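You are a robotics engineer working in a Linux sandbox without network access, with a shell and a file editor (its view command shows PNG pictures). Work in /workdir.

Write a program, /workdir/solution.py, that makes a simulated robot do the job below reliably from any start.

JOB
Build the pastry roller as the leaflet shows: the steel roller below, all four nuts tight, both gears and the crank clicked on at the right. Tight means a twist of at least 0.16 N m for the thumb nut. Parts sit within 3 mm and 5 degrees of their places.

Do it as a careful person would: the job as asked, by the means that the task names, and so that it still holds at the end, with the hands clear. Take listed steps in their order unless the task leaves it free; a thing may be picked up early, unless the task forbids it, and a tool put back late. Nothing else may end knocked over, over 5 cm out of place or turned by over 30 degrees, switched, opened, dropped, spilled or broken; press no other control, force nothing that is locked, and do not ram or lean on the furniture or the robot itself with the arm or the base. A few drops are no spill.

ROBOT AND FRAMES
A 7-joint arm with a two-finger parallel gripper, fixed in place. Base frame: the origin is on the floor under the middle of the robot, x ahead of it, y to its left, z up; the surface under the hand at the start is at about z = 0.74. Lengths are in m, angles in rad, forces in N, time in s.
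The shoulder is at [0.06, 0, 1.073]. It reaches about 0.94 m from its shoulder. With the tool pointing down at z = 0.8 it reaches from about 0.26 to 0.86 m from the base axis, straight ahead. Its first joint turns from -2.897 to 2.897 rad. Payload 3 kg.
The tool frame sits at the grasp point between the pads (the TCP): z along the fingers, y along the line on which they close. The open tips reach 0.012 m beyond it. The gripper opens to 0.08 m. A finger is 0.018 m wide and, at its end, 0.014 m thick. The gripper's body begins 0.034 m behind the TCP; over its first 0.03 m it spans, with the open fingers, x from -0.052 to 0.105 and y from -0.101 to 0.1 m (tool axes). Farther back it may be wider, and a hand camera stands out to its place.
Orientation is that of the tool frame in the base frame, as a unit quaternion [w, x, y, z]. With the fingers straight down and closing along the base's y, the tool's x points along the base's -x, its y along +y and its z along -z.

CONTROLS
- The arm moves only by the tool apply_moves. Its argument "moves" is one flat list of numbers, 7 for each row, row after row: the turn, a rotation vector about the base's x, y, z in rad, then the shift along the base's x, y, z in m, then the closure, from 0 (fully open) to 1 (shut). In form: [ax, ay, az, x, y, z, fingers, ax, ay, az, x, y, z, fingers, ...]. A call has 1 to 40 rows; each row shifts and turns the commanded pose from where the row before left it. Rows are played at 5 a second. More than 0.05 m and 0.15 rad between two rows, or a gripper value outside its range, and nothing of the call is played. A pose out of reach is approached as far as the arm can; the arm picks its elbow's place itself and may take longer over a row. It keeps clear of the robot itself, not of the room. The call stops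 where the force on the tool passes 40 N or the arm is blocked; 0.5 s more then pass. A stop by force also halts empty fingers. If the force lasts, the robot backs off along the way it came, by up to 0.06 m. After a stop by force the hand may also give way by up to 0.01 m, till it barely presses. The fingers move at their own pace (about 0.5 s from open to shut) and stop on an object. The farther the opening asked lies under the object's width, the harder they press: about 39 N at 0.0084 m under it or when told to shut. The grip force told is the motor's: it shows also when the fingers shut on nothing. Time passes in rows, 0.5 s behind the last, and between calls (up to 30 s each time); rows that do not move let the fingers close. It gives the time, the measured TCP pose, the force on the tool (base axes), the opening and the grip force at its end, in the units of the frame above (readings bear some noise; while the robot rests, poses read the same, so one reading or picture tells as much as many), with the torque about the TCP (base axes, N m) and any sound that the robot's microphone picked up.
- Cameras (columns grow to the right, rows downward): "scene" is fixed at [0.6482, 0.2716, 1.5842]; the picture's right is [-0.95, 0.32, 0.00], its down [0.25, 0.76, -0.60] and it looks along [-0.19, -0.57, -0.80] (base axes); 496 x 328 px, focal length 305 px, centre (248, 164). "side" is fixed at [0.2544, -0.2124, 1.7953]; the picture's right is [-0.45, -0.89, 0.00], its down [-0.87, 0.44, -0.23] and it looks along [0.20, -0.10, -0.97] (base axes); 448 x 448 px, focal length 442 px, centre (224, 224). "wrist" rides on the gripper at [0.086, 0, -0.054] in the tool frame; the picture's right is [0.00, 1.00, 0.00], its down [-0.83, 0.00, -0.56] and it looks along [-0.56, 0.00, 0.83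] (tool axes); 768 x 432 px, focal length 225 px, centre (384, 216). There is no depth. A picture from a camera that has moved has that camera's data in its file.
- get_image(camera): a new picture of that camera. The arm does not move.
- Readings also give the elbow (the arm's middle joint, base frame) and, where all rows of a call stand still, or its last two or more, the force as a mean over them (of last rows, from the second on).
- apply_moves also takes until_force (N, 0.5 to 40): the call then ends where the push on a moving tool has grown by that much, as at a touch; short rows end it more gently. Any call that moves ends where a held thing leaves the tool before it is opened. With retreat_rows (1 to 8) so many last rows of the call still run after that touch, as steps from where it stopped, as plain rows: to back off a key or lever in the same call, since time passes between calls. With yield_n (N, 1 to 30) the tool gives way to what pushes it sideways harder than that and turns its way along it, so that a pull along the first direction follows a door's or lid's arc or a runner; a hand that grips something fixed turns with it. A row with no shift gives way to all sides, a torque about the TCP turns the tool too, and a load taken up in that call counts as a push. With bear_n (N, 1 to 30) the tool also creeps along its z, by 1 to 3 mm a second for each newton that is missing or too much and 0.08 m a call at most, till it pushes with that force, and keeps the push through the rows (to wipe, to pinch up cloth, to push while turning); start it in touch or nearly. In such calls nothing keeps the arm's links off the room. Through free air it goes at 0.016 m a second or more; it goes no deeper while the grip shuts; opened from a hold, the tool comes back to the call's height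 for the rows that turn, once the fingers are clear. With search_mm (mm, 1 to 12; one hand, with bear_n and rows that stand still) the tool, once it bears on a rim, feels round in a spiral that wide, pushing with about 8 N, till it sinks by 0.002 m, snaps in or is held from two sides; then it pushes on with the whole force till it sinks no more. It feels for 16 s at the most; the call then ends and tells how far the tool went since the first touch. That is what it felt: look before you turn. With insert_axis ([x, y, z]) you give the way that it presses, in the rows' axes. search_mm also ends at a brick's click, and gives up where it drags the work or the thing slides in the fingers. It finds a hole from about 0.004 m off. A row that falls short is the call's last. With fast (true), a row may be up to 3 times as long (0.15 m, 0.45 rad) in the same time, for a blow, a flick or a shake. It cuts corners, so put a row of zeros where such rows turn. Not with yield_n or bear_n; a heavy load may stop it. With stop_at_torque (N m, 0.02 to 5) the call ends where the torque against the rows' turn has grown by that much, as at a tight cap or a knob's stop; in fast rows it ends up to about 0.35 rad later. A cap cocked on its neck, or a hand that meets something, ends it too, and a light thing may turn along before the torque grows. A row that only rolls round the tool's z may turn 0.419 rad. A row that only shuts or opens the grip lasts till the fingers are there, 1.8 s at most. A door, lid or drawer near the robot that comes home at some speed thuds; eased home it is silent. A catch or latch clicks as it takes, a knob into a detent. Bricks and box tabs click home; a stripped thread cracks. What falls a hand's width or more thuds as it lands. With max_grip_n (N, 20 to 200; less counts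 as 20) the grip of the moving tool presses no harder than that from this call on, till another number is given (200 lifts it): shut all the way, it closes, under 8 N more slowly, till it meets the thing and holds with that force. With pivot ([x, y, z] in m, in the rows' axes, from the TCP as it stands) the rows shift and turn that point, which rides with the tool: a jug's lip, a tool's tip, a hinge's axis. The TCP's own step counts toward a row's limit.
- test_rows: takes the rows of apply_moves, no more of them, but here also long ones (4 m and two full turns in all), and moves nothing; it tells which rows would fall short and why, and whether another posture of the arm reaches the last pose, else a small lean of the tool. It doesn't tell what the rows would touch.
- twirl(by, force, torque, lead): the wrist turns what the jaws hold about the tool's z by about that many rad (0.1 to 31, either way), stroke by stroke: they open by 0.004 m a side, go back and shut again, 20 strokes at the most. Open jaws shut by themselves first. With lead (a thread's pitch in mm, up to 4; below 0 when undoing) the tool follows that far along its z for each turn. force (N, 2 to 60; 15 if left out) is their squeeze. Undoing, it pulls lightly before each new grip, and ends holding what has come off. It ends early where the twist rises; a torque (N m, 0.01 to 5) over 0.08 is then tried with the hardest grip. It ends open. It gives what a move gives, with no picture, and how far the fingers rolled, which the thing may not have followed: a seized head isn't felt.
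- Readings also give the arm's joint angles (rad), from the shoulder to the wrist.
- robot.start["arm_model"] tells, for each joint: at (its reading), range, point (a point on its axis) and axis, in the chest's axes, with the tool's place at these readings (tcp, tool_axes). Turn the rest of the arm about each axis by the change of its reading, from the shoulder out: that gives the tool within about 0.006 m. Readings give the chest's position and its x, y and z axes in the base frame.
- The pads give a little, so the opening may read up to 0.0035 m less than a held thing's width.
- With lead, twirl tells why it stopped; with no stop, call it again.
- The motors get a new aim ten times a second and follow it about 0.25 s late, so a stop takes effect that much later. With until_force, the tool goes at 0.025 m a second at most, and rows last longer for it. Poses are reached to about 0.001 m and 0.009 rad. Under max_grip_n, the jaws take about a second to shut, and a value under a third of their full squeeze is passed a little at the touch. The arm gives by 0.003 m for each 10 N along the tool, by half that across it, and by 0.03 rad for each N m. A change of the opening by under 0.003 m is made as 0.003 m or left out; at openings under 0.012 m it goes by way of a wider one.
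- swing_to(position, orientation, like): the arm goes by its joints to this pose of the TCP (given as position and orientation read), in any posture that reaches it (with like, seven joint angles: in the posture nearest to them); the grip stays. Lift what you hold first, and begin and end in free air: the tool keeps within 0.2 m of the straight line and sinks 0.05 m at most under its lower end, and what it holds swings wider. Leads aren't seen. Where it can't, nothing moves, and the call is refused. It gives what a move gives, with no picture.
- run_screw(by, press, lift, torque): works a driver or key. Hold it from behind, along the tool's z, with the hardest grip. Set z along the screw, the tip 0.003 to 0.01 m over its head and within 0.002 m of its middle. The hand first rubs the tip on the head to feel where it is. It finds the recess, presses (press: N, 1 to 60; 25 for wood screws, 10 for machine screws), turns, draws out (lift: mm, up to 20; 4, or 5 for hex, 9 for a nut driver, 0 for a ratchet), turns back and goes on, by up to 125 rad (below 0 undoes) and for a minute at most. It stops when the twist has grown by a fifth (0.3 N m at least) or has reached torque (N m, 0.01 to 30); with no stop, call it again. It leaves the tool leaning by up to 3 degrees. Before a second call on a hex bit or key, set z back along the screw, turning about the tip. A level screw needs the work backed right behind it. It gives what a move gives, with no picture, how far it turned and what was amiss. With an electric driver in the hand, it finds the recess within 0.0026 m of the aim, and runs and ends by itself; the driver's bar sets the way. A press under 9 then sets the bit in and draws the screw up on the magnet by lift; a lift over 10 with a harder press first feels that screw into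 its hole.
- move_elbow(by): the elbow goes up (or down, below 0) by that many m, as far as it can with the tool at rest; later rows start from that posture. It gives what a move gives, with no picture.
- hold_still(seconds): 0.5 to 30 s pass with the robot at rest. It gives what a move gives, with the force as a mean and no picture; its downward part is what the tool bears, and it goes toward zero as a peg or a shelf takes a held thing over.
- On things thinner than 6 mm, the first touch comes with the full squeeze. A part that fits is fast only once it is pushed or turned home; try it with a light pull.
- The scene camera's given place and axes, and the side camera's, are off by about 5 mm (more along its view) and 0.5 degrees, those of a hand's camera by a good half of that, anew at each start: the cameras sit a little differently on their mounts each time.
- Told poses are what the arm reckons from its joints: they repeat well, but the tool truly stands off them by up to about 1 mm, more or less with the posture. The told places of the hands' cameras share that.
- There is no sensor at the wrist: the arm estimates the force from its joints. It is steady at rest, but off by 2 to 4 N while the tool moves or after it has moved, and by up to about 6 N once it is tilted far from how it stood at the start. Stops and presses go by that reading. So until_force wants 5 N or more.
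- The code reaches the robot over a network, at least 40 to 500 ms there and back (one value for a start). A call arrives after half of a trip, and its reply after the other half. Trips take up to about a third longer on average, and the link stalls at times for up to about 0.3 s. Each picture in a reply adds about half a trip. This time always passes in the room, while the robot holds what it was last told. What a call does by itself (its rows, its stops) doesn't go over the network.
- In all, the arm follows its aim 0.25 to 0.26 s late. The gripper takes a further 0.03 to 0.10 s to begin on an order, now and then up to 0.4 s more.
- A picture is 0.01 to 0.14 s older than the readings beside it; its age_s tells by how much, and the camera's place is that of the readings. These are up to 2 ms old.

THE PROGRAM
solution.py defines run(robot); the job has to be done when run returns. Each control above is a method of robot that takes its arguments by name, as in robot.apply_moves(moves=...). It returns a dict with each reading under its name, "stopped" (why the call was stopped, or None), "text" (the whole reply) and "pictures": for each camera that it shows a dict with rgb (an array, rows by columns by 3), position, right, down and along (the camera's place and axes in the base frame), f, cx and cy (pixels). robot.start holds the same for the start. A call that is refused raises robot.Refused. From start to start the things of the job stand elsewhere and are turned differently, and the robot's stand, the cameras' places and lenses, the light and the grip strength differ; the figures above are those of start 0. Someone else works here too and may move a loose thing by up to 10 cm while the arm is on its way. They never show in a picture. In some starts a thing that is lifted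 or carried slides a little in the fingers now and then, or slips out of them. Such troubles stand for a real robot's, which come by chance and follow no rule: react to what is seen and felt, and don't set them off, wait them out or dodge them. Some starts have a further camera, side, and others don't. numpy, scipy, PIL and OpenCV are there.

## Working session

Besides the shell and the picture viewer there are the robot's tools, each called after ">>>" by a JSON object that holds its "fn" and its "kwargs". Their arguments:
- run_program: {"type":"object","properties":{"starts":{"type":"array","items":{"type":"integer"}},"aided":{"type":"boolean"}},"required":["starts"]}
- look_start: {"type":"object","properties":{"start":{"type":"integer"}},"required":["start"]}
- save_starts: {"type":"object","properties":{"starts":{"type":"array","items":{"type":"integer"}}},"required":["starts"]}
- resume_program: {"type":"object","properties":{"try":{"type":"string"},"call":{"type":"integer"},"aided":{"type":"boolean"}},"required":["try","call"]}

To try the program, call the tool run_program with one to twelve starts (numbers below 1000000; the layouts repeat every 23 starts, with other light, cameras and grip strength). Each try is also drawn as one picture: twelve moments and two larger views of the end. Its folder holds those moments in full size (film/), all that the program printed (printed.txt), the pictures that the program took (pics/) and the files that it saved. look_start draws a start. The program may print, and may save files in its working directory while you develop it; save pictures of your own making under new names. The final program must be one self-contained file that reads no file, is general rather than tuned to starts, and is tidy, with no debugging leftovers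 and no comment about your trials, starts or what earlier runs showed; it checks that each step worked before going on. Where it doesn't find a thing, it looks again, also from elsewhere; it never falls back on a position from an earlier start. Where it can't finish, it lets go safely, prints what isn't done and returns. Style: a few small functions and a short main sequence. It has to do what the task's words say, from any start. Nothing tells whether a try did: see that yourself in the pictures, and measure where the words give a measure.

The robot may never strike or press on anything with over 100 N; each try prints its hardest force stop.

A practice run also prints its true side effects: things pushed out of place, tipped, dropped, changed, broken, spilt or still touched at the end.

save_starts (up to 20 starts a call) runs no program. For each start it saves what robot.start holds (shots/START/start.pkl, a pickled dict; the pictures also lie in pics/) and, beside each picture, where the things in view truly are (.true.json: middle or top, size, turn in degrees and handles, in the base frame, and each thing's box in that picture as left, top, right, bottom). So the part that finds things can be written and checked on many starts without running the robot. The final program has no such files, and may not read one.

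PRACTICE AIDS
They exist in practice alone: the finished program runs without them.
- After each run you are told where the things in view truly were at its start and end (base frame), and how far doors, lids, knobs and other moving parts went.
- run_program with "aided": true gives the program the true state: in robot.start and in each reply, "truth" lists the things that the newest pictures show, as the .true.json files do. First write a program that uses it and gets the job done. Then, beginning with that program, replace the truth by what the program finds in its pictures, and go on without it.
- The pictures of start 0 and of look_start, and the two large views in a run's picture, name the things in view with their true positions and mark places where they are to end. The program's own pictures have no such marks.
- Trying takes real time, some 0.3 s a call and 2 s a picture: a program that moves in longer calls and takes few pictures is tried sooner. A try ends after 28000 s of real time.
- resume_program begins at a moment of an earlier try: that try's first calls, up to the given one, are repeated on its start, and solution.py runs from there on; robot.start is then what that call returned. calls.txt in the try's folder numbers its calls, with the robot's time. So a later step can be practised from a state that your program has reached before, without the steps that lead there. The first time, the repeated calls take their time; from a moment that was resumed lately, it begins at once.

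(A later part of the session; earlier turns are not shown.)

```bash
cd /workdir; cat src/f_plan.py
```

```text
# ---------------------------------------------------------------- choosing a hold

PLAY, MARGIN, HOVER = 10 * MM, 2 * MM, 28 * MM
Goal = collections.namedtuple('Goal', 'frames way lead slide margin seat', defaults=(-Z, 40 * MM, 0, MARGIN, None))
Stance = collections.namedtuple('Stance', 'cost tool opening short', defaults=(None, None, 0))
Plan = collections.namedtuple('Plan', 'cost thing goal hold pick place', defaults=(None,) * 5)

# The hand may meet a light part askew, since the pads square it up as they shut: turn, cost, wider opening.
SQUARE = [(np.eye(4), 0, 0)]
SKEWS = SQUARE + [(at(z=-0.3 * abs(bank)) @ turn(X, bank) @ turn(Z, yaw), 1 + (abs(bank) + abs(yaw)) / 20,
                   (0.1 * abs(bank) + 0.4 * abs(yaw)) * MM)
                  for bank in (0, -10, 10, -18, 18) for yaw in (0, -20, 20, -35, 35) if bank or yaw]


def goal_at(room, seat):
    frames = room.base.frame @ seat.frame @ max(seat.kind.twins, seat.kind.fits, key=len)
    return Goal(frames, room.base.frame[:3, :3] @ seat.way, seat.entry + HOVER, seat.slide, seat=seat)


def possible(room, tools):
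    """Which tool poses come from above, stay over the table and lie within reach."""
    lowest = (tools[..., 2, :3] @ hand(26).corners.T).min(-1) + tools[..., 2, 3]
    return (tools[..., 2, 2] < -0.24) & (lowest > room.table) & room.arm.model.within_reach(tools)


def stances(room, frames, hold, skews=SQUARE):
    """The ways to put the hand on a part in any of some poses, the most upright first."""
    turns, costs, wider = (np.array(column) for column in zip(*skews))
    tools = (frames @ hold.frame)[:, None] @ turns
    lean, bank = np.degrees(np.arccos(np.clip(-tools[..., 2, 2], -1, 1))), np.degrees(np.abs(tools[..., 2, 1]))
    costs = costs + lean / 45 + bank / 15
    found = [Stance(costs[i, j], tools[i, j], min(hold.width + PLAY + wider[j], OPEN))
             for i, j in np.argwhere(possible(room, tools))]
    return sorted(found, key=score)


def pick_stances(room, thing, hold):
    found = stances(room, thing.frame @ thing.kind.twins, hold, SKEWS if thing.kind.light else SQUARE)
    tried = [sum(np.allclose(stance.tool, miss, atol=0.02) for miss in thing.misses) for stance in found]
    return sorted([stance._replace(cost=stance.cost + 2 * count) for stance, count in zip(found, tried)], key=score)


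def strain(room, poses, opening, cloud, margin=MARGIN):
    """How hard it is to take the open hand through the poses, or infinity."""
    gap = 1.0
    for tool in poses:
        gap = min(gap, room.clearance(tool, opening, cloud))
        if gap < margin:
            return np.inf
    model, joints = room.arm.model, room.posture(poses[-1], poses[0], cloud)
    if joints is None:
        return np.inf
    spare = np.minimum(joints - model.limits[:, 0], model.limits[:, 1] - joints)
    cramp = np.maximum(np.array([0.3, 0.3, 0.3, 0.9, 0.3, 0.3, 0.6]) - spare, 0).sum()
    return 0.5 * max(0, 1 - gap / (8 * MM)) + 2 * cramp + 0.03 * abs(joints[6] - model.limits[6].mean())


def judge_pick(room, stance, everything, rest):
    lifts = [at(z=up) @ stance.tool for up in (20, 45)]
    cost = strain(room, [stance.tool @ at(z=-back) for back in (0, 15, 30, 50)], stance.opening, everything)
    if cost < np.inf and min(room.clearance(tool, stance.opening, rest) for tool in lifts) < MARGIN:
        cost = np.inf
    return stance._replace(cost=stance.cost + cost)


def judge_place(room, stance, goal, rest):
    """Finds how far along the way in the hand can bring the part."""
    for short in np.linspace(0, goal.slide, int(goal.slide / (3 * MM)) + 1):
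        if room.clearance(shift(-short * goal.way) @ stance.tool, stance.opening, rest) >= goal.margin:
            poses = [shift(-back * goal.way) @ stance.tool for back in np.linspace(short, goal.lead, 8)]
            needs_push = short > 0 and goal.seat.kind in CLICKING
            cost = strain(room, poses, stance.opening, rest, goal.margin) + short / 0.06 + 2.5 * needs_push
            return stance._replace(cost=stance.cost + cost, short=short)
    return Stance(np.inf)


def best_stance(options, judge, limit=np.inf):
    best = Stance(np.inf)
    for stance in options:
        if stance.cost < min(best.cost, limit):
            best = min(best, judge(stance), key=score)
    return best


def best_pick(room, thing, hold, everything, rest, limit=np.inf):
    return best_stance(pick_stances(room, thing, hold), lambda stance: judge_pick(room, stance, everything, rest), limit)


def best_place(room, hold, goal, rest):
    return best_stance(stances(room, goal.frames, hold), lambda stance: judge_place(room, stance, goal, rest))


def plan_hold(room, thing, goal, holds=None):
    """The best hold that serves both where the thing lies and at the goal, or None."""
    kind, everything, rest = thing.kind, room.cloud(), room.cloud(thing)
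    options = []
    for hold in holds or kind.holds:
        places = stances(room, goal.frames, hold)
        picks = places and pick_stances(room, thing, hold)
        if picks:
            options.append((hold.cost + picks[0].cost + places[0].cost, hold))
    best = Plan(np.inf)
    for bound, hold in sorted(options, key=score):
        if bound < best.cost - 0.3:
            place = best_place(room, hold, goal, rest)
            cost = hold.cost + place.cost
            if cost < best.cost:
                pick = best_pick(room, thing, hold, everything, rest, best.cost - cost)
                best = min(best, Plan(cost + pick.cost, thing, goal, hold, pick, place), key=score)
    return best if best.hold else None


def graspable(room, thing, *ignored, holds=None):
    """Whether the hand can take one of the holds on a thing where it lies."""
    rest = room.cloud(thing, *ignored)
    everything = np.vstack([rest, thing.skin])
    return any(best_pick(room, thing, hold, everything, rest).cost < np.inf for hold in holds or thing.kind.holds)


def free_spots(room, thing):
    """Bare places among the parts of the kit, so surely on the table, the roomiest and handiest first."""
    spots = room.on_table(room.base.heart) + disc(0.55, 0.03)
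    outline = cv2.convexHull(np.float32(room.ground[:, :2]))
    inside = np.array([cv2.pointPolygonTest(outline, tuple(spot[:2]), True) for spot in spots])
    spots = spots[inside > 0.04]
    roomy = np.minimum(cdist(spots[:, :2], room.cloud(thing)[::2, :2]).min(1), 0.14)
    merit = roomy - 0.3 * np.maximum(np.abs(np.linalg.norm(spots[:, :2], axis=1) - 0.58) - 0.08, 0)
    chosen = []
    for spot in spots[np.argsort(-merit)]:
        if len(chosen) < 3 and all(np.linalg.norm(spot - other) > 0.07 for other in chosen):
            chosen.append(spot)
    return chosen


def resting_places(room, thing):
    """Poses in which a thing can be put down for the time being: a free stand first, then the bare table."""
    kind, rest = thing.kind, room.cloud(thing)
    stands = [stand.frame @ kind.rests[0] for stand in room.things if stand.kind is STANDS.get(kind) is RACK]
    bare = [shift(spot) @ turn(Z, heading) @ lie
            for spot in free_spots(room, thing) for lie in kind.lies for heading in range(0, 360, 30)]
    return ([frame for frame in stands if Thing(kind, frame).gap(rest) > MM and apart(frame, thing.frame)[0] > 0.03]
            + [frame for frame in bare if Thing(kind, frame).gap(rest) > 10 * MM])


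def plan_detour(room, thing, goal):
    """The first move of the shortest way to the goal over resting places, or None."""
    kind, rest = thing.kind, room.cloud(thing)
    stops = [Thing(kind, frame) for frame in resting_places(room, thing)] if graspable(room, thing) else []
    for _ in range(3):
        wanted = [hold for hold in kind.holds if best_place(room, hold, goal, rest).cost < np.inf]
        onward = [stop for stop in stops if wanted and graspable(room, stop, thing, holds=wanted)]
        if not onward:
            return None
        goal = Goal(np.vstack([stop.frame @ kind.twins for stop in onward]))
        plan, stops = plan_hold(room, thing, goal), [stop for stop in stops if stop not in onward]
        if plan:
            return plan
    return None


def plan_aside(room, thing):
    """A move that takes a thing out of the way, lying as it does if that can be, or None."""
    frames = sorted(resting_places(room, thing), key=lambda frame: round(abs(frame[2, 3] - thing.frame[2, 3]), 2))
    return next(filter(None, (plan_hold(room, thing, Goal(frame @ thing.kind.twins)) for frame in frames[:24])), None)


def plan_foresight(room, seat):
    """A move for a loose part that could no longer be gripped once the seat is filled, or None."""
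    ghost = Thing(seat.kind, room.base.frame @ seat.frame)
    near = [thing for thing in room.loose() if thing.kind not in (seat.kind, HOLDER)
            and cdist(thing.skin[::3], ghost.skin[::3]).min() < 0.13]
    room.things.append(ghost)
    doomed = [thing for thing in near if not graspable(room, thing) and graspable(room, thing, ghost)]
    room.things.remove(ghost)
    return next(filter(None, (plan_aside(room, thing) for thing in doomed)), None)


def plan_clearing(room, thing):
    """A move for the nearest loose part that keeps the hand from a thing, or None."""
    near = sorted([(cdist(other.skin[::3], thing.skin[::3]).min(), other) for other in room.loose()
                   if other is not thing and other.kind.holds], key=score)
    near = [other for distance, other in near if distance < 0.1]
    culprits = [other for other in near if graspable(room, thing, other)] or near
    return next(filter(None, (plan_aside(room, other) for other in culprits)), None)


def plan_step(room, seat):
    """The next move towards filling a seat: the part to its place if that can be, else a preparation."""
    goal, things = goal_at(room, seat), room.loose(seat.kind)
    plan = plan_foresight(room, seat) or min(filter(None, (plan_hold(room, thing, goal) for thing in things)),
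                                             key=score, default=None)
    fallbacks = itertools.chain((plan_detour(room, thing, goal) for thing in things),
                                (plan_clearing(room, thing) for thing in things))
    return plan or next(filter(None, fallbacks), None)
```

```bash
cd /workdir; cat src/g_steps.py; cat dev/full.py dev/r_all.py dev/r_res.py dev/mk.sh dev/res.sh dev/kit.py
```

```text
# ---------------------------------------------------------------- taking and letting go

SHOVES = either_way((0, 0, 0, 9, 0, 0), (0, 0, 0, 0, 9, 0), (0, 0, 12, 0, 0, 0))
SLIDES = either_way((0, 9, 0, 0, 0, 0), (0, 0, 0, 7, 0, 0), (0, 0, 0, 0, 0, 5), (0, 20, 0, 0, 0, 0), (0, 0, 0, 15, 0, 0))


def relook(room, thing):
    """Measures a loose thing anew from the hand's present place; gives the pose change that this makes."""
    view, others, before = room.look(), room.others(thing), thing.frame
    merit = refit(thing, view, ON_TABLE, others, SHOVES) * np.clip(2 * paint_share(thing, [view], others), 0.6, 1)
    thing.frame = min(thing.frame @ thing.kind.twins, key=lambda frame: apart(before, frame)[1])
    note('relook', round(merit, 2), rel(before, thing.frame).round(1))
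    distance, angle = apart(before, thing.frame)
    moved = distance > 6 * MM or angle > 8
    if merit < (FAIR if moved else DOUBTFUL):
        thing.frame = before
        if not thing.fresh:
            room.forget(thing)
            raise Trouble(f'the {thing.kind.name} is not as it was')
    elif moved:
        raise Trouble(f'the {thing.kind.name} has moved')
    return thing.frame @ inverse(before)


def withdraw(room, distance=0.05):
    """Takes the open hand out by the first straight way that is clear, or else by the roomiest."""
    arm, cloud = room.arm, room.cloud()

    def roominess(way):
        poses = [shift(step * way) @ arm.tool for step in np.linspace(6 * MM, distance, 7)]
        reached = arm.model.solve(poses[-1], arm.joints) is not None
        return min(MARGIN, *(room.clearance(tool, arm.opening, cloud) for tool in poses)) - (not reached)

    back, inward = -arm.tool[:3, 2], unit((arm.model.shoulder - arm.tool[:3, 3]) * (1, 1, 0))
    way = max([back, Z, unit(back + Z), unit(back * (1, 1, 0)), unit(Z + inward)], key=roominess)
    arm.move(shift(distance * way) @ arm.aim, pace=0.015)


def sight(room):
    """Measures how the held thing sits in the fingers, believing in a slide only on good grounds; gives the picture."""
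    view, thing, before = room.look(), room.held, room.in_hand
    slid, others, axes = Thing(thing.kind, thing.frame), room.others(), view.tool[:3, :3]
    merit = fit(thing, [view], STEADY, others, (4, 3, 2, 1.5, 1.5), axes)
    other = refit(slid, view, IN_HAND, others, SLIDES, axes)
    if other > max(merit + 0.06, DOUBTFUL) and all(len(view.outline(one, others)) >= 48 for one in (thing, slid)):
        thing.frame = slid.frame
    room.in_hand = inverse(view.tool) @ thing.frame
    note('sight', round(merit, 2), round(other, 2), rel(inverse(before), inverse(room.in_hand)).round(1), view=view)
    return view


def pick(room, plan):
    """Takes a thing as planned and lifts it."""
    arm, thing, width = room.arm, plan.thing, plan.hold.width
    arm.opening = plan.pick.opening
    room.travel(plan.pick.tool @ at(z=-50), plan.pick.tool)
    tool = relook(room, thing) @ plan.pick.tool
    thing.fresh = False
    stopped = arm.steer(tool, pace=0.01, until_force=12)
    if not stopped or apart(tool, arm.tool)[0] < 3 * MM:
        arm.jaws(*np.arange(arm.opening - 3 * MM, width - 3 * MM, -3 * MM), 0, 0)
    note('grip', stopped, round((arm.width - width) / MM, 1))
    if not width - 4.5 * MM < arm.width < width + 2 * MM or arm.width < 1.5 * MM:
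        thing.misses.append(plan.pick.tool)
        arm.jaws(plan.pick.opening)
        room.forget(thing)
        raise Trouble(f'the grip on the {thing.kind.name} failed')
    room.held, room.in_hand, room.grip, room.origin = thing, inverse(plan.hold.frame), width, (thing.frame, tool)
    room.expect_free(arm.move(shift(0.045 * Z) @ arm.aim, pace=0.015))
    sight(room)


def let_go(room):
    room.held = None
    room.arm.jaws(room.grip + 2 * MM, room.grip + PLAY)
    withdraw(room)


def hover(room, goal):
    """Brings the held thing to where its way to the goal begins; gives the picture, its place and the stance."""
    hold = Hold(inverse(room.in_hand), room.grip, 0)
    stance = best_place(room, hold, goal._replace(margin=0.3 * MM), room.cloud())
    if stance.cost == np.inf:
        raise Trouble(f'the {room.held.kind.name} does not sit well in the hand')
    target = stance.tool @ room.in_hand
    room.travel(*(shift(-back * goal.way) @ stance.tool for back in (goal.lead, stance.short)))
    return sight(room), target, stance.short


def put_down(room, goal):
    """Sets the held thing down at a resting place."""
    thing, target = room.held, hover(room, goal)[1]
    room.arm.steer(shift(-2 * MM * Z) @ target @ inverse(room.in_hand), pace=0.005, until_force=8)
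    room.expect_held()
    thing.frame = target
    let_go(room)


# ---------------------------------------------------------------- fitting

HOME, TWIST = 1.9 * MM, 0.25


def track_base(room, views):
    """Follows the base through small shifts; tells whether the pictures show it about where it was."""
    others = [thing for thing in room.things if thing is not room.base]
    steady, shifted = Thing(room.base.kind, room.base.frame), Thing(room.base.kind, room.base.frame)
    merit = fit(steady, views, (0.05, 0.05, 0.2, 1.5, 1.5, 0.5), others, (4, 3, 2, 1.5, 1.5))
    other = fit(shifted, views, (0.1, 0.1, 5, 5, 5, 0.5), others, (16, 12, 8, 6, 4, 3, 2, 1.5, 1.5))
    note('base', round(merit, 2), round(other, 2), rel(room.base.frame, steady.frame).round(1)[2:], rel(room.base.frame, shifted.frame).round(1)[2:])
    if max(merit, other) > DOUBTFUL:
        room.move_base(shifted.frame if other > merit + 0.05 else steady.frame)
    return max(merit, other) > DOUBTFUL


def view_base(room, point):
    """Pictures of a point of the base from three sides, which also settle where the base stands now."""
    views, kind = looks(room, point, ((-60, 55), (0, 50), (60, 55)), 0.2), room.base.kind
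    if not track_base(room, views):
        wide = looks(room, room.base.heart + 0.05 * Z, ((-50, 60), (0, 56), (50, 60)), 0.32)
        places = [(view, room.on_table(room.base.heart), 0.15) for view in wide]
        for merit, base in candidates(kind, kind.rests, places, wide, [])[:1]:
            note('base found', round(merit, 2), rel(room.base.frame, base.frame).round(1))
            room.move_base(base.frame if merit > DOUBTFUL else room.base.frame)
    return views


def lacking(room, thing, seat):
    """How far a thing stands before its seat, along the way in."""
    return (inverse(room.base.frame) @ thing.frame - seat.frame)[:3, 3] @ -seat.way


def insert(room, seat):
    """Lines the held part up with its guide by sight and pushes it along; tells whether it went."""
    arm, thing, goal, snaps = room.arm, room.held, goal_at(room, seat), room.arm.snaps
    view, target, short = hover(room, goal)
    target, must_click = inverse(room.base.frame) @ target, seat.kind in CLICKING and not short
    if not track_base(room, [view]):
        view_base(room, room.base.heart + 0.08 * Z)
        return False

    def tool_at(back):
        return room.base.frame @ shift(-back * seat.way) @ target @ inverse(room.in_hand)

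    for back in (14 * MM, 4 * MM):
        room.expect_free(arm.steer(tool_at(seat.entry + back), pace=0.01))
        sight(room)
    arm.steer(tool_at(short or -3 * MM), pace=0.005, until_force=seat.push)
    for attempt in range(4):
        room.expect_held()
        sight(room)
        note('went', round(lacking(room, thing, seat) / MM, 1), round(short / MM, 1), arm.reply['force'], arm.snaps)
        if arm.snaps > snaps if must_click else lacking(room, thing, seat) < short + seat.leeway:
            return True
        if attempt == 0 and lacking(room, thing, seat) > seat.entry - 6 * MM:
            arm.move(rest=3, bear_n=10, search_mm=4, insert_axis=goal.way.tolist())
            room.expect_held()
        if attempt < 3 and np.array(arm.reply['force']) @ -goal.way < 15:
            rest = lacking(room, Thing(thing.kind, arm.tool @ room.in_hand), seat) - (short or -3 * MM)
            arm.move(shift(rest * goal.way) @ arm.aim, pace=0.004, until_force=seat.push)
    arm.move(shift((lacking(room, thing, seat) - goal.lead) * goal.way) @ arm.aim, pace=0.01)
    room.expect_held()
    return False


def deliver(room, seat):
    thing, snaps = room.held, room.arm.snaps
    if not any(insert(room, seat) for _ in range(3)):
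        raise Trouble(f'the {thing.kind.name} does not go on')
    thing.seat, thing.fast = seat, room.arm.snaps > snaps
    let_go(room)


def match_on_guide(room, seat, views):
    """The part on the guide of a seat that best explains the pictures, as (merit, thing)."""
    others = [thing for thing in room.others() if thing.seat is not seat]
    backs = np.arange(0, seat.entry + 2 * MM, 3 * MM if len(seat.kind.fits) == 1 else 8 * MM)
    things = [Thing(seat.kind, room.base.frame @ shift(-back * seat.way) @ seat.frame @ spin)
              for back in backs for spin in seat.kind.fits]
    return max(((settle(thing, views, others, (2,) * 6) - 0.04 * (lacking(room, thing, seat) > HOME), thing)
                for thing in things), key=score)


def inspect(room, seat):
    """Finds how far the part on a seat's guide is from home, looking from more sides if it seems not to be."""
    views = [room.look()]
    merit, seen = match_on_guide(room, seat, views)
    note('inspect', round(merit, 2), rel(room.base.frame @ seat.frame, seen.frame).round(1), view=views[0], things=[seen])
    if merit < SURE or lacking(room, seen, seat) > HOME * (1 + (seat.kind in CLICKING)):
        views = view_base(room, seen.heart)
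        merit, seen = match_on_guide(room, seat, views)
        note('again', round(merit, 2), rel(room.base.frame @ seat.frame, seen.frame).round(1), view=views[-1], things=[seen])
    return seen if merit > FAIR else None


def press_home(room, thing):
    """Pushes a part along its guide with the fingertips."""
    arm, goal, cloud = room.arm, goal_at(room, thing.seat), room.cloud(thing)
    goal, snaps = goal._replace(lead=lacking(room, thing, thing.seat) + 15 * MM), arm.snaps
    goal = goal._replace(slide=0 if thing.kind in CLICKING else goal.lead - 18 * MM)
    stance = min((best_place(room, push, goal, cloud) for push in thing.kind.pushes), key=score, default=Stance(np.inf))
    if stance.cost < np.inf:
        arm.opening = stance.opening
        start, end = (shift(-back * goal.way) @ stance.tool for back in (goal.lead, stance.short or -4 * MM))
        room.travel(start, end)
        stopped = arm.move(end, pace=0.004, until_force=16)
        note('pressed', round(stance.cost, 1), bool(stopped), arm.reply['force'], arm.snaps, view=True)
        thing.fast = thing.fast or arm.snaps > snaps
        arm.move(start, pace=0.01)


def tighten(room, nut):
    """Runs a nut down its post till the twist is reached."""
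    arm, height = room.arm, lacking(room, nut, nut.seat)
    stance = best_place(room, NUT.holds[0], goal_at(room, nut.seat), room.cloud(nut))
    arm.opening = stance.opening
    room.travel(shift((height + 0.03) * Z) @ stance.tool, stance.tool)
    for _ in range(6):
        room.expect_free(arm.steer(shift(height * Z) @ stance.tool, pace=0.01))
        stopped = arm.act('twirl', by=15, lead=PITCH, torque=TWIST)
        height = max(height - arm.reply['fingers rolled'] / (2 * np.pi) * PITCH * MM, 0)
        note('twirl', stopped, arm.reply['fingers rolled'], round(height / MM, 1), round((arm.tool - stance.tool)[2, 3] / MM, 1))
        if stopped:
            nut.fast = 'torque asked for' in stopped
            break
    withdraw(room)


def secure(room, seat):
    """Checks the part on a seat; tells whether it is home and fast, and otherwise works on it."""
    thing, seen = room.seated(seat), inspect(room, seat)
    if not seen or lacking(room, seen, seat) > seat.entry - 3 * MM:
        room.forget(thing)
        raise Trouble(f'the {seat.kind.name} is not on its guide')
    thing.frame = seen.frame
    if seat.kind in CLICKING and thing.fast:
        return True
    if lacking(room, thing, seat) < HOME and (thing.fast or seat.kind not in (NUT, *CLICKING)):
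        return True
    if seat.kind is NUT:
        tighten(room, thing)
    elif seat.kind.pushes:
        press_home(room, thing)
    else:
        thing.seat, thing.fresh = None, True
    return False


def put_back(room):
    """Sets the held thing down where it came from, or else at a resting place, or else just as it was taken."""
    thing, hold, cloud = room.held, Hold(inverse(room.in_hand), room.grip, 0), room.cloud()
    for frame in [room.origin[0], *resting_places(room, thing)]:
        goal = Goal(frame @ thing.kind.twins)
        if best_place(room, hold, goal, cloud).cost < np.inf:
            return put_down(room, goal)
    room.travel(shift(0.06 * Z) @ room.origin[1], room.origin[1])
    room.arm.steer(room.origin[1], pace=0.005, until_force=8)
    room.forget(thing)
    let_go(room)


def free_hand(room):
    if room.held:
        put_back(room)
    elif room.clearance(room.arm.tool, room.arm.opening, room.cloud()) < 20 * MM:
        withdraw(room)


def recover(room, seat):
    """Frees the hand after a trouble, and notices a part that fell onto its guide."""
    free_hand(room)
    if seat.kind in room.lost and np.linalg.norm(room.lost[seat.kind] - room.base.heart) < 0.3:
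        seen = inspect(room, seat)
        if seen and lacking(room, seen, seat) < seat.entry - 3 * MM:
            seen.seat = seat
            room.things.append(seen)
            del room.lost[seat.kind]


def fetch(room, seat):
    """Moves one part: to the seat if that can be, else so as to prepare that."""
    for kind in list(room.lost):
        find_near(room, kind)
    if not room.loose(seat.kind):
        find(room, seat.kind)
    plan = plan_step(room, seat)
    if not plan:
        raise Trouble(f'the {seat.kind.name} cannot be gripped')
    note('plan', plan.thing.kind.name, bool(plan.goal.seat), round(plan.cost, 1), rel(np.eye(4), plan.hold.frame).round(0))
    pick(room, plan)
    if plan.goal.seat:
        deliver(room, seat)
    else:
        put_down(room, plan.goal)


def fill(room, seat):
    """Gets a part into a seat, starting over from what can be seen whenever a step goes wrong."""
    troubles, troubled = collections.Counter(), False
    for _ in range(40):
        try:
            if troubled:
                recover(room, seat)
                troubled = False
            elif not room.seated(seat):
                fetch(room, seat)
            elif secure(room, seat):
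                return room.merge(room.seated(seat))
        except Trouble as trouble:
            print(f'{seat.kind.name}: {trouble}')
            note('TROUBLE', str(trouble), view=True)
            troubles[str(trouble)] += 1
            if troubles[str(trouble)] > 5 or 'cannot be' in str(trouble):
                raise
            troubled = True
    raise Trouble(f'the {seat.kind.name} is not fitted')
_R={}
def note(*a,view=None,things=None):
    room=_R['room']
    if view is True: view=room.look()
    tag=''
    if view is not None:
        _R['n']=_R.get('n',0)+1; tag=f"[{_R['n']}]"
        _pk.dump(dict(told=view.told,camera=view.camera,focal=view.focal,centre=view.centre,width=room.arm.width,pic=_R['pic'],joints=room.arm.joints,state=pack(room),extra=[(t.kind.name,t.frame) for t in things or []]),open(f"v{_R['n']}.pkl",'wb'))
    with open('log.txt','a') as f: print(f'#{room.robot.n}',*[np.array2string(x,separator=' ',precision=1).replace('  ',' ') if isinstance(x,np.ndarray) else x for x in a],tag,file=f)
def true_err(room,seat):
    T=[t for t in _R.get('truth') or [] if t['name']==seat.kind.name]
    if not T: return None
    d=[carry(inverse(room.base.frame),np.array(t['centre']))-seat.frame[:3,3] for t in T]
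    return (min(d,key=np.linalg.norm)*1000).round(1)
def dev_room(robot):
    rec=Rec(robot); room=Room(rec); _R['room']=room; _R['pic']=0
    gi=rec.get_image
    def get_image(**k):
        r=gi(**k); _R['truth']=r.get('truth'); _R['pic']+=1; return r
    rec.get_image=get_image
    return room
def dev_build(room,first=0,last=99):
    t0=_tm.process_time(); w0=_tm.time()
    try:
        for i,seat in list(enumerate(SEATS))[first:last]:
            _pk.dump(pack(room),open(f'state_{i}_{room.robot.n}.pkl','wb')); note('SEAT',i,seat.kind.name,f'cpu {_tm.process_time()-t0:.0f} wall {_tm.time()-w0:.0f}')
            fill(room,seat)
            note('TRUE',true_err(room,seat))
        room.arm.move(shift(0.1*Z)@room.arm.aim); note('END',view=True); print('done')
    except Trouble as e: print('GAVE UP',e); note('GAVE UP',e)
    finally: _pk.dump(pack(room),open(f'state_end_{room.robot.n}.pkl','wb'))
def run(robot):
    room=dev_room(robot); survey(room); note('missing',[k.name for k in KIT if room.lacks(k)]); dev_build(room)
def run(robot):
    S=_pk.load(open(STATE,'rb')); robot.start={**S['start'],**robot.start}; room=dev_room(robot); unpack(room,S)
    dev_build(room,FIRST,LAST)
cd /workdir && python3 dev/build.py dev/rec.py dev/aid.py "$@" && python3 -m py_compile solution.py
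# sh dev/res.sh RUN SEAT [LAST] [extra.py]: builds a solution that resumes at a seat; prints the call number
f=$(ls /workdir/runs/$1/state_$2_*.pkl); echo "STATE='$f'; FIRST=$2; LAST=${3:-99}" > /workdir/tmp/res_cfg.py
sh /workdir/dev/mk.sh dev/full.py tmp/res_cfg.py dev/r_res.py $4; echo $f
exec(open('/workdir/dev/look.py').read().replace("__name__=='__main__':\n    ims","False:\n    ims"))
def fix(room):
    for t in room.things: t.frame=pose(Rotation.from_matrix(t.frame[:3,:3]).as_matrix(),t.frame[:3,3])
    return room
def state(run,tag): return fix(load_room(_g.glob(f'/workdir/runs/{run}/state_{tag}_*')[0]))
def chain(room,seat):
    for k in range(5):
        t0=time.time(); plan=plan_step(room,seat)
        if not plan: print('NONE',f'{time.time()-t0:.0f}s'); return False
        plan.thing.frame=plan.place.tool@inverse(plan.hold.frame)
        print(plan.thing.kind.name,bool(plan.goal.seat),round(plan.cost,1),rel(np.eye(4),plan.hold.frame).round(0),plan.thing.frame[2,:3].round(1),f'{time.time()-t0:.0f}s',flush=True)
        if plan.goal.seat: return True
```

```bash
cd /workdir; cat dev/look.py dev/aid.py dev/rec.py dev/cmp.py tmp/m2.py dev/ed.py dev/build.py; cat runs/030_start13/log.txt | tail -40; cat runs/030_start13/printed.txt | tail
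```

```text
exec(open('/workdir/dev/rehearse.py').read().replace("__name__=='__main__'","False"))
def note(*a,**k): print(*a)
def load_v(d,n):
    D=pickle.load(open(f'{d}/v{n}.pkl','rb')); S=D['state']; room=Room(Fake(S['start'])); unpack(room,S)
    fs=sorted(_g.glob(d+'/pics/*wrist.png')); 
    if len(fs)>1 and fs[0].split('/')[-1].startswith('000'): fs=fs[1:]
    v=None
    for f in fs[max(0,D['pic']-8):D['pic']+1]:
        j=json.load(open(f[:-4]+'.json')); j=j.get('camera',j) if isinstance(j.get('camera'),dict) else j
        if np.allclose(j['position'],D['told'][:3,3],atol=1e-7): v=run_view(f,S['lens'],D['width']); v.file=f
    room.arm.tool=room.arm.aim=v.tool; room.arm.width=D['width']; room.arm.joints=D.get('joints',room.arm.model.posture(v.tool))
    return room,v,[Thing(ALLK[k],f) for k,f in D['extra']]
if __name__=='__main__':
    ims=[]
    for a in sys.argv[1:]:
        d,n=a.split(':'); room,v,ex=load_v(_g.glob('/workdir/runs/'+d)[0],n)
        th=ex or ([room.held] if room.held else [])
        ims.append(draw(v,th+[t for t in room.things if t not in th and t.kind is not LEAFLET and not (ex and t.seat and t.kind is ex[0].kind and np.linalg.norm(t.heart-ex[0].heart)<0.05)],zoom=[0] if th else None,size=480))
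    save(ims,cols=min(3,len(ims)))
np.set_printoptions(precision=2,suppress=True,linewidth=170)
KINDS={k.name:k for k in (BOTTOM,DOUBLE,COVER,STEEL,WOODEN,YELLOW,BLUE,FEED,BAR,NUT)}; KINDS['roller base']=BASE
def from_truth(t):
    k=KINDS.get(t['name'])
    if k is None: return None
    c=np.array(t['centre']); R=turn(Z,t['yaw'])
    if k is BASE: return Thing(k,shift([c[0],c[1],0.74])@R@at(y=3))
    return Thing(k,shift(c)@R)
def draw(view,things,fn=None,zoom=None,size=700,others=True):
    pts=[]
    for th in things:
        e=view.outline(th,[o for o in things if o is not th] if others else ())
        pts.append(view.project(carry(th.frame,e[:,:3])))
    allp=np.vstack(pts if zoom is None else [pts[i] for i in zoom])
    if len(allp)==0: allp=np.array([[0,0],view.size])
    lo=np.clip(allp.min(0)-14,0,view.size-40).astype(int); hi=np.clip(allp.max(0)+14,lo+30,view.size).astype(int); k=size/max(hi-lo)
    im=cv2.resize(np.clip(view.image,0,255)[lo[1]:hi[1],lo[0]:hi[0]],None,fx=k,fy=k,interpolation=cv2.INTER_CUBIC)
    im=(255*(np.clip(im,0,255)/255.)**0.75).astype(np.uint8)
    for i,P in enumerate(pts):
        for p in (P-lo+0.5)*k-0.5: cv2.circle(im,tuple(np.round(np.clip(p,-50,2000)*16).astype(int)),20,[(255,0,255),(0,255,0),(255,80,0),(0,200,255)][i%4],-1,cv2.LINE_AA,4)
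    im=im[::-1,::-1]
    im=np.pad(im,((0,max(0,size+2-im.shape[0])),(0,max(0,size+2-im.shape[1])),(0,0)))[:size+2,:size+2]
    if fn: cv2.imwrite(fn,im[...,::-1])
    return im
def save(ims,fn='/workdir/tmp/a.png',cols=3):
    ims=list(ims); ims+=[np.zeros_like(ims[0])]*(-len(ims)%cols)
    cv2.imwrite(fn,np.vstack([np.hstack(ims[r:r+cols]) for r in range(0,len(ims),cols)])[...,::-1])
def rel(a,b):
    t=twist(np.eye(4),inverse(a)@b); return np.r_[np.degrees(t[:3]),t[3:]*1000]
ALLK={k.name:k for k in [*KIT,BASE,LEAFLET]}; ALLK.update(rack=RACK,cradle=CRADLE,trestle=TRESTLE)
def pack(room):
    nm={v:k for k,v in ALLK.items()}; st={k:v for k,v in room.robot.start.items() if k not in('pictures','truth')}
    idx=lambda seat:[i for i,s in enumerate(SEATS) if s is seat]
    return dict(start=st,lens=room.lens,ground=room.ground,things=[(nm.get(t.kind,'base'),t.frame,idx(t.seat),t is room.held) for t in room.things],built=[idx(s)[0] for s in room.built],
                in_hand=room.in_hand,grip=room.grip,opening=room.arm.opening,aim=room.arm.aim,origin=room.origin,lost={nm[k]:v for k,v in room.lost.items()})
def unpack(room,S):
    room.lens,room.ground,room.in_hand,room.grip,room.origin=S['lens'],S['ground'],S['in_hand'],S['grip'],S.get('origin'); room.arm.opening=S['opening']; room.lost={ALLK[k]:v for k,v in S['lost'].items()}
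    for n,f,s,h in S['things']:
        t=Thing(ALLK[n],f); t.seat=SEATS[s[0]] if s else None; room.things.append(t)
        if h: room.held=t
        if t.kind is BASE: room.base=t
    if 'built' not in S:
        for t in [t for t in room.things if t.seat]: room.merge(t)
    for i in S.get('built',[]): room.built.append(SEATS[i]); room.base.kind=with_part(room.base.kind,SEATS[i])
import pickle as _pk, os as _os, time as _tm
class Rec:
    """dev: records calls"""
    def __init__(s,robot):
        s.r=robot; s.start=robot.start; s.Refused=robot.Refused; s.n=0; s.f=open('calls.log','w'); s.pics=[]; s.last=robot.start
    def __getattr__(s,name):
        fn=getattr(s.r,name)
        def call(**kw):
            s.n+=1
            try: r=fn(**kw)
            except s.Refused as e:
                s.f.write(f'#{s.n} {name} REFUSED {e}\n'); s.f.flush(); raise
            k={a:(f'{len(b)//7} rows' if a=='moves' else b) for a,b in kw.items()}
            skip=('chest','elbow','joints allow','stops so far')
            s.f.write(f'#{s.n} {name} {k} | '+' | '.join(l for l in r['text'].split('\n') if not l.startswith(skip))+'\n'); s.f.flush()
            if 'position' in r: s.last=r
            return r
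        return call
exec(open('/workdir/dev/kit.py').read())
def truth_things(s):
    T={}
    for f in _g.glob(f'/workdir/shots/{s}/pics/*.true.json'):
        for t in json.load(open(f))['things']: T[(t['name'],tuple(np.round(t['centre'],2)))]=t
    return list(T.values())
def middle(th):
    sh=th.kind.shape; return carry(th.frame,(sh.low.min(0)+sh.high.max(0))/2)
def compare(room,s):
    T=truth_things(s%23); out=[]
    for th in room.things:
        c=[np.array(t['centre']) for t in T if t['name']==th.kind.name]
        if len(c)==KIT[th.kind]>0:
            d=min(np.linalg.norm(x-middle(th)) for x in c)
            if d>0.005: out.append(f'{th.kind.name} {d*1000:.0f}mm {middle(th).round(2)}')
    return out,[k.name for k in KIT if room.lacks(k)],[t.kind.name for t in room.things if t.kind is LEAFLET]
if __name__=='__main__':
    for d in sys.argv[1:]:
        for r in sorted(_g.glob('/workdir/runs/'+d)):
            r=r.split('/')[-1]; print(r,*compare(state(r,0),int(r.split('start')[1])))
exec(open('/workdir/dev/look.py').read().split("if __name__")[0])
ims=[]
for a in sys.argv[1:]:
    d,n=a.split(':'); room,v,ex=load_v(_g.glob('/workdir/runs/'+d)[0],n)
    im=(255*(np.clip(v.image,0,255)/255.)**0.75).astype(np.uint8)[::-1,::-1][:330,160:608]; ims.append(im)
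save(ims,cols=3)
def sub(fn,a,b,cnt=1):
    fn='/workdir/'+fn; s=open(fn).read(); assert a in s,(fn,a); open(fn,'w').write(s.replace(a,b) if cnt==0 else s.replace(a,b,cnt))
def between(fn,a,b,new):
    fn='/workdir/'+fn; s=open(fn).read(); i=s.index(a); j=s.index(b,i) if b else len(s); open(fn,'w').write(s[:i]+new+s[j:])
import sys,glob
parts=sorted(glob.glob('/workdir/src/*.py'))
s=''.join(open(p).read() for p in parts)
for extra in sys.argv[1:]: s+='\n\n'+open(extra).read()
open('/workdir/solution.py','w').write(s)
#102 grip None 0.0 
#104 sight 0.89 0.87 [ 0. -0.1 0.1 0.8 0.1 0.3] [7]
#108 sight 0.87 0.86 [-0. -0.  0.  0.1 0. -0. ] [8]
#108 base 0.86 0.87 [-0. -0.1 -0.5 -0.1] [-0. -0.1 -0.5 -0.1] 
#110 sight 0.89 0.89 [-0. 0. 0. 0. 0. -0.] [9]
#112 sight 0.85 0.86 [-0. 0. 0. 0. -0. -0.] [10]
#114 sight 0.86 0.88 [ 0. -0.1 -0. -0.  0. -0.1] [11]
#114 went 66.2 66.8 [-1.0, 1.4, -4.1] 0 
#117 inspect 0.9 [-0.3 -0.2 -0.  0.1 0.6 -0.2] [12]
#117 TRUE [-0.  0.9 -0. ] 
#117 SEAT 2 steel roller cpu 15 wall 100 
#117 plan wooden roller False 1.5 [180.  0.  0.  0.  0.  0.] 
#121 relook 0.71 [ 0. -0.  0. -0.4 0. -0.2] 
#123 grip None -0.7 
#125 sight 0.57 0.58 [-0.  0.2 0.1 -0.2 0.1 0.3] [13]
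#130 sight 0.59 0.57 [-0. -0.1 0.  0.2 -0. -0.4] [14]
#133 plan steel roller True 2.6 [178.  0. -23.  0.  0.  0.] 
#138 relook 0.67 [-0. -0.1 -0. -1.4 0.1 -0. ] 
#140 grip None -0.4 
#142 sight 0.68 0.67 [-0.  0.2 -0.1 0.3 0.1 -0.4] [15]
#146 sight 0.68 0.66 [ 0. -0.1 0.  0.1 -0. -0. ] [16]
#146 base 0.7 0.69 [ 0. -0.3 0. -0.7] [ 0. -0.2 0.1 -0.6] 
#148 sight 0.7 0.71 [ 0. -0. 0. -0. 0. -0.] [17]
#150 sight 0.68 0.71 [-0. -0. -0. -0. 0. 0.] [18]
#152 sight 0.7 0.66 [ 0. -0. 0. 0. -0. 0.] [19]
#152 went 0.9 0.0 [-4.9, 2.3, 2.3] 0 
#155 inspect 0.76 [ 0. -0.3 -0. -0.4 0.4 1.2] [20]
#155 TRUE [20.9 0.2 0.7] 
#155 SEAT 3 feed table cpu 26 wall 167 
#155 plan feed table True 1.5 [180.  0.  0.  0.  0. 39.] 
#159 relook 0.62 [ 0. -0.1 0.  0.7 -0.3 -0.3] 
#161 grip None -0.3 
#163 TROUBLE the feed table slipped out [21]
#175 plan feed table True 4.1 [127. 127.  0. 56. 18. 53.] 
#179 relook 0.66 [-0.  0. -0.1 -0.3 1. -0.9] 
#181 grip None 0.1 
#183 sight 0.09 0.22 [-0.2 -0.3 -0.1 0.4 -0.4 -0.1] [22]
#185 TROUBLE the feed table slipped out [23]
#437 TROUBLE the feed table cannot be gripped [24]
#437 GAVE UP the feed table cannot be gripped 
feed table: the feed table slipped out
feed table: the feed table slipped out
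feed table: the feed table cannot be gripped
GAVE UP the feed table cannot be gripped
```

View /workdir/start0/pics/000_scene.png

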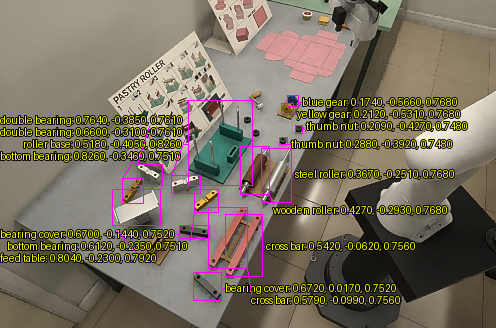

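```bash
cd /workdir; ls runs/030_start13 runs/030_start13/film; python3 dev/look.py '030_start13:21' '030_start13:22' '030_start13:23' '030_start13:24'; sed -n '160,200p' runs/030_start13/calls.log | cut -c1-260
```

```text
runs/030_start13:
calls.log
calls.txt
film
film.png
log.txt
pics
printed.txt
solution.py
state_0_74.pkl
state_1_96.pkl
state_2_117.pkl
state_3_155.pkl
state_end_437.pkl
v1.pkl
v10.pkl
v11.pkl
v12.pkl
v13.pkl
v14.pkl
v15.pkl
v16.pkl
v17.pkl
v18.pkl
v19.pkl
v2.pkl
v20.pkl
v21.pkl
v22.pkl
v23.pkl
v24.pkl
v3.pkl
v4.pkl
v5.pkl
v6.pkl
v7.pkl
v8.pkl
v9.pkl

runs/030_start13/film:
00_0s.png
01_26s.png
02_47s.png
03_89s.png
04_123s.png
05_159s.png
06_212s.png
07_288s.png
08_371s.png
09_478s.png
10_603s.png
11_744s.png
#160 apply_moves {'moves': '6 rows', 'until_force': 12} | t: 246.2 | position: [0.28, 0.6319, 0.84] | orientation: [-0.001, -0.252, 0.968, 0.001] | force: [-2.1, 0.7, -2.4] | torque: [-0.04, -0.32, 0.0] | width: 0.0636 | finger_force: 0.0 | joint angles: [1.20
#161 apply_moves {'moves': '7 rows'} | t: 248.3 | position: [0.2796, 0.6321, 0.8402] | orientation: [0.002, -0.253, 0.967, 0.001] | force: [0.0, 0.9, -1.5] | mean force: [-0.37, 0.89, -1.84] | torque: [-0.09, -0.11, 0.0] | width: 0.0537 | finger_force: 33.6 | 
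#162 apply_moves {'moves': '4 rows'} | t: 249.6 | position: [0.2802, 0.6315, 0.8819] | orientation: [0.001, -0.253, 0.967, 0.003] | force: [-1.5, 1.1, -0.2] | torque: [-0.21, -0.18, -0.09] | width: 0.0 | finger_force: 25.6 | joint angles: [1.201, 0.585, 0.037,
#163 get_image {'camera': 'wrist'} | taken
#164 apply_moves {'moves': '1 rows'} | t: 250.6 | position: [0.2805, 0.6313, 0.8937] | orientation: [0.0, -0.253, 0.967, 0.002] | force: [-0.9, 1.3, -2.2] | torque: [-0.18, -0.13, -0.02] | width: 0.0 | finger_force: 25.3 | joint angles: [1.199, 0.565, 0.038, 1
#165 swing_to {'position': [0.26665188632450115, 0.6263921684236857, 0.9490244145437928], 'like': [1.1674587947797532, 0.5973389769825019, 0.02344097890775656, 1.500496849945132, 0.24094364259833798, 1.2833930349699116, 0.7291949700434373], 'orientation': [-0.
#166 apply_moves {'moves': '1 rows'} | t: 252.8 | position: [0.2666, 0.6265, 0.9498] | orientation: [-0.166, -0.179, 0.969, -0.028] | force: [-3.1, -0.1, -1.9] | torque: [0.01, -0.35, 0.05] | width: 0.0 | finger_force: 25.4 | joint angles: [1.18, 0.597, 0.007,
#167 get_image {'camera': 'wrist'} | taken
#168 apply_moves {'moves': '1 rows'} | t: 253.7 | position: [0.2655, 0.6267, 0.951] | orientation: [-0.165, -0.179, 0.969, -0.028] | force: [-2.9, -0.3, -2.9] | torque: [0.04, -0.28, 0.04] | width: 0.0 | finger_force: 25.9 | joint angles: [1.18, 0.593, 0.007, 
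#169 swing_to {'position': [0.26945085951935116, 0.6006977120583651, 0.9469583890709384], 'like': [1.2395572368254142, 0.5355785838931186, -0.005114902648988487, 1.5933905057034938, 0.0025325996792474196, 1.260423417273035, -0.001544695912040173], 'orientation
#170 apply_moves {'moves': '1 rows'} | t: 256.3 | position: [0.2694, 0.6014, 0.9464] | orientation: [-0.099, -0.575, 0.809, -0.074] | force: [-2.4, -0.4, -0.8] | torque: [0.04, -0.32, 0.15] | width: 0.0 | finger_force: 25.7 | joint angles: [1.258, 0.539, -0.02
#171 get_image {'camera': 'wrist'} | taken
#172 apply_moves {'moves': '1 rows'} | t: 257.3 | position: [0.2695, 0.6013, 0.9464] | orientation: [-0.099, -0.574, 0.809, -0.074] | force: [-2.4, -0.6, -0.6] | torque: [0.06, -0.32, 0.16] | width: 0.0 | finger_force: 25.5 | joint angles: [1.258, 0.538, -0.02
#173 swing_to {'position': [0.287621497885692, 0.6190831467633706, 0.9490329331624706], 'like': [1.3117983202342707, 0.5972332669881437, -0.03438345922980996, 1.5009814545799502, -0.23503846699389488, 1.282342288033945, -0.7325526646819162], 'orientation': [0.
#174 apply_moves {'moves': '1 rows'} | t: 259.8 | position: [0.2878, 0.6192, 0.9486] | orientation: [0.082, 0.857, -0.487, 0.145] | force: [-0.4, 1.4, -1.9] | torque: [-0.25, -0.18, 0.01] | width: 0.0 | finger_force: 25.3 | joint angles: [1.279, 0.599, 0.009, 
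#175 get_image {'camera': 'wrist'} | taken
#176 apply_moves {'moves': '1 rows'} | t: 287.6 | position: [0.2866, 0.6192, 0.9478] | orientation: [0.083, 0.857, -0.488, 0.145] | force: [-2.2, 0.7, -1.8] | torque: [-0.11, -0.28, 0.06] | width: 0.014 | finger_force: 0.1 | joint angles: [1.279, 0.599, 0.009,
#177 swing_to {'position': [0.37850999537094016, 0.5678935884450669, 0.8599081018714947], 'like': [0.8144789812086659, 0.574412404172573, 0.1184979542677224, 1.9409860787929092, 1.38835866536666, 0.7749486833258696, 0.8278680824921134], 'orientation': [-0.3808
#178 apply_moves {'moves': '1 rows'} | t: 291.5 | position: [0.378, 0.5679, 0.8595] | orientation: [-0.381, 0.452, 0.773, 0.228] | force: [-2.3, -3.0, -1.7] | torque: [0.22, -0.05, -0.36] | width: 0.014 | finger_force: 0.1 | joint angles: [0.81, 0.576, 0.126, 
#179 get_image {'camera': 'wrist'} | taken
#180 apply_moves {'moves': '5 rows', 'until_force': 12} | t: 294.4 | position: [0.3593, 0.6028, 0.8293] | orientation: [-0.381, 0.452, 0.773, 0.228] | force: [-2.4, -0.2, -4.0] | torque: [0.23, -0.04, -0.21] | width: 0.014 | finger_force: 0.2 | joint angles: [
#181 apply_moves {'moves': '7 rows'} | t: 297.0 | position: [0.359, 0.6026, 0.8292] | orientation: [-0.379, 0.454, 0.775, 0.224] | force: [-0.2, -0.9, -2.6] | mean force: [-0.49, -1.05, -2.91] | torque: [0.19, 0.06, -0.13] | width: 0.0036 | finger_force: 33.9 
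#182 apply_moves {'moves': '4 rows'} | t: 298.5 | position: [0.359, 0.6025, 0.875] | orientation: [-0.38, 0.455, 0.774, 0.224] | force: [-1.5, 0.2, -4.6] | torque: [0.26, 0.12, -0.26] | width: 0.012 | finger_force: 0.1 | joint angles: [0.852, 0.583, 0.154, 1.8
#183 get_image {'camera': 'wrist'} | taken
#184 apply_moves {'moves': '5 rows'} | t: 300.3 | position: [0.359, 0.6024, 0.8844] | orientation: [-0.381, 0.454, 0.773, 0.226] | force: [-2.4, -0.9, -4.2] | torque: [0.26, 0.12, -0.29] | width: 0.0 | finger_force: 26.4 | joint angles: [0.85, 0.564, 0.154, 1.
#185 get_image {'camera': 'wrist'} | taken
#186 apply_moves {'moves': '1 rows'} | t: 301.3 | position: [0.3584, 0.6024, 0.8959] | orientation: [-0.381, 0.454, 0.773, 0.225] | force: [-3.8, -0.5, -3.9] | torque: [0.24, -0.02, -0.39] | width: 0.0 | finger_force: 26.6 | joint angles: [0.85, 0.539, 0.154, 
#187 swing_to {'position': [0.29441762673937166, 0.5745827217319962, 0.9490259962525082], 'like': [1.0917312220023923, 0.47389480722508964, 0.028071650504050756, 1.7007189927628965, 0.24748538400813705, 1.2090474012807377, 0.7090968574663489], 'orientation': [
#188 apply_moves {'moves': '1 rows'} | t: 304.4 | position: [0.2945, 0.5737, 0.9489] | orientation: [-0.165, -0.141, 0.976, -0.021] | force: [-1.3, 0.2, -1.2] | torque: [0.09, 0.03, 0.04] | width: 0.0 | finger_force: 26.3 | joint angles: [1.068, 0.468, 0.054, 
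#189 get_image {'camera': 'wrist'} | taken
#190 apply_moves {'moves': '1 rows'} | t: 305.4 | position: [0.2945, 0.5739, 0.9491] | orientation: [-0.165, -0.141, 0.976, -0.021] | force: [-1.2, 0.3, -1.3] | torque: [0.07, 0.05, 0.05] | width: 0.0 | finger_force: 26.6 | joint angles: [1.068, 0.468, 0.054, 
#191 swing_to {'position': [0.29541757439796684, 0.5487554901896408, 0.9469583972178297], 'like': [1.1704578164473252, 0.41739508559145094, -0.005494680662229004, 1.7823262585634678, 0.0022173286598770746, 1.1896708172996038, -0.0014636765650603873], 'orientat
#192 apply_moves {'moves': '1 rows'} | t: 307.9 | position: [0.2955, 0.5488, 0.9472] | orientation: [-0.101, -0.544, 0.83, -0.069] | force: [-1.5, 1.8, -0.5] | torque: [-0.21, -0.19, 0.08] | width: 0.0 | finger_force: 26.4 | joint angles: [1.129, 0.415, 0.04, 
#193 get_image {'camera': 'wrist'} | taken
#194 apply_moves {'moves': '1 rows'} | t: 308.9 | position: [0.2965, 0.5486, 0.9476] | orientation: [-0.098, -0.54, 0.833, -0.071] | force: [-1.8, 1.6, -2.5] | torque: [-0.15, -0.26, 0.09] | width: 0.0 | finger_force: 26.7 | joint angles: [1.131, 0.415, 0.038,
#195 swing_to {'position': [0.31482373053962165, 0.5658317840696199, 0.9490355246464901], 'like': [1.2493123800142152, 0.4738292230641685, -0.03961705104102584, 1.7011374323645583, -0.24232585580141097, 1.2080605798026278, -0.7123350393848495], 'orientation': 
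#196 apply_moves {'moves': '1 rows'} | t: 311.4 | position: [0.3148, 0.5654, 0.9494] | orientation: [0.089, 0.839, -0.517, 0.144] | force: [-1.1, 2.3, -2.1] | torque: [-0.36, -0.24, 0.05] | width: 0.0 | finger_force: 26.4 | joint angles: [1.218, 0.475, -0.002,
#197 get_image {'camera': 'wrist'} | taken
#198 apply_moves {'moves': '1 rows'} | t: 330.3 | position: [0.3149, 0.5643, 0.9493] | orientation: [0.089, 0.839, -0.517, 0.144] | force: [-1.7, 2.3, -1.4] | torque: [-0.34, -0.28, 0.04] | width: 0.0 | finger_force: 26.9 | joint angles: [1.218, 0.471, -0.002,
#199 swing_to {'position': [0.44734568125395535, 0.43117490446909335, 0.9625398244902732], 'like': [0.8439177813310068, 0.40140682391943494, -0.005656105991103569, 1.7582066597450532, 0.0020145387904858727, 1.317044926838392, -0.0013876085524257772], 'orientat
#200 apply_moves {'moves': '1 rows'} | t: 333.7 | position: [0.4462, 0.4315, 0.9615] | orientation: [-0.154, -0.402, 0.9, -0.07] | force: [-0.7, -0.2, 0.9] | torque: [0.0, -0.15, 0.12] | width: 0.0 | finger_force: 26.1 | joint angles: [0.831, 0.403, 0.012, 1.7
```

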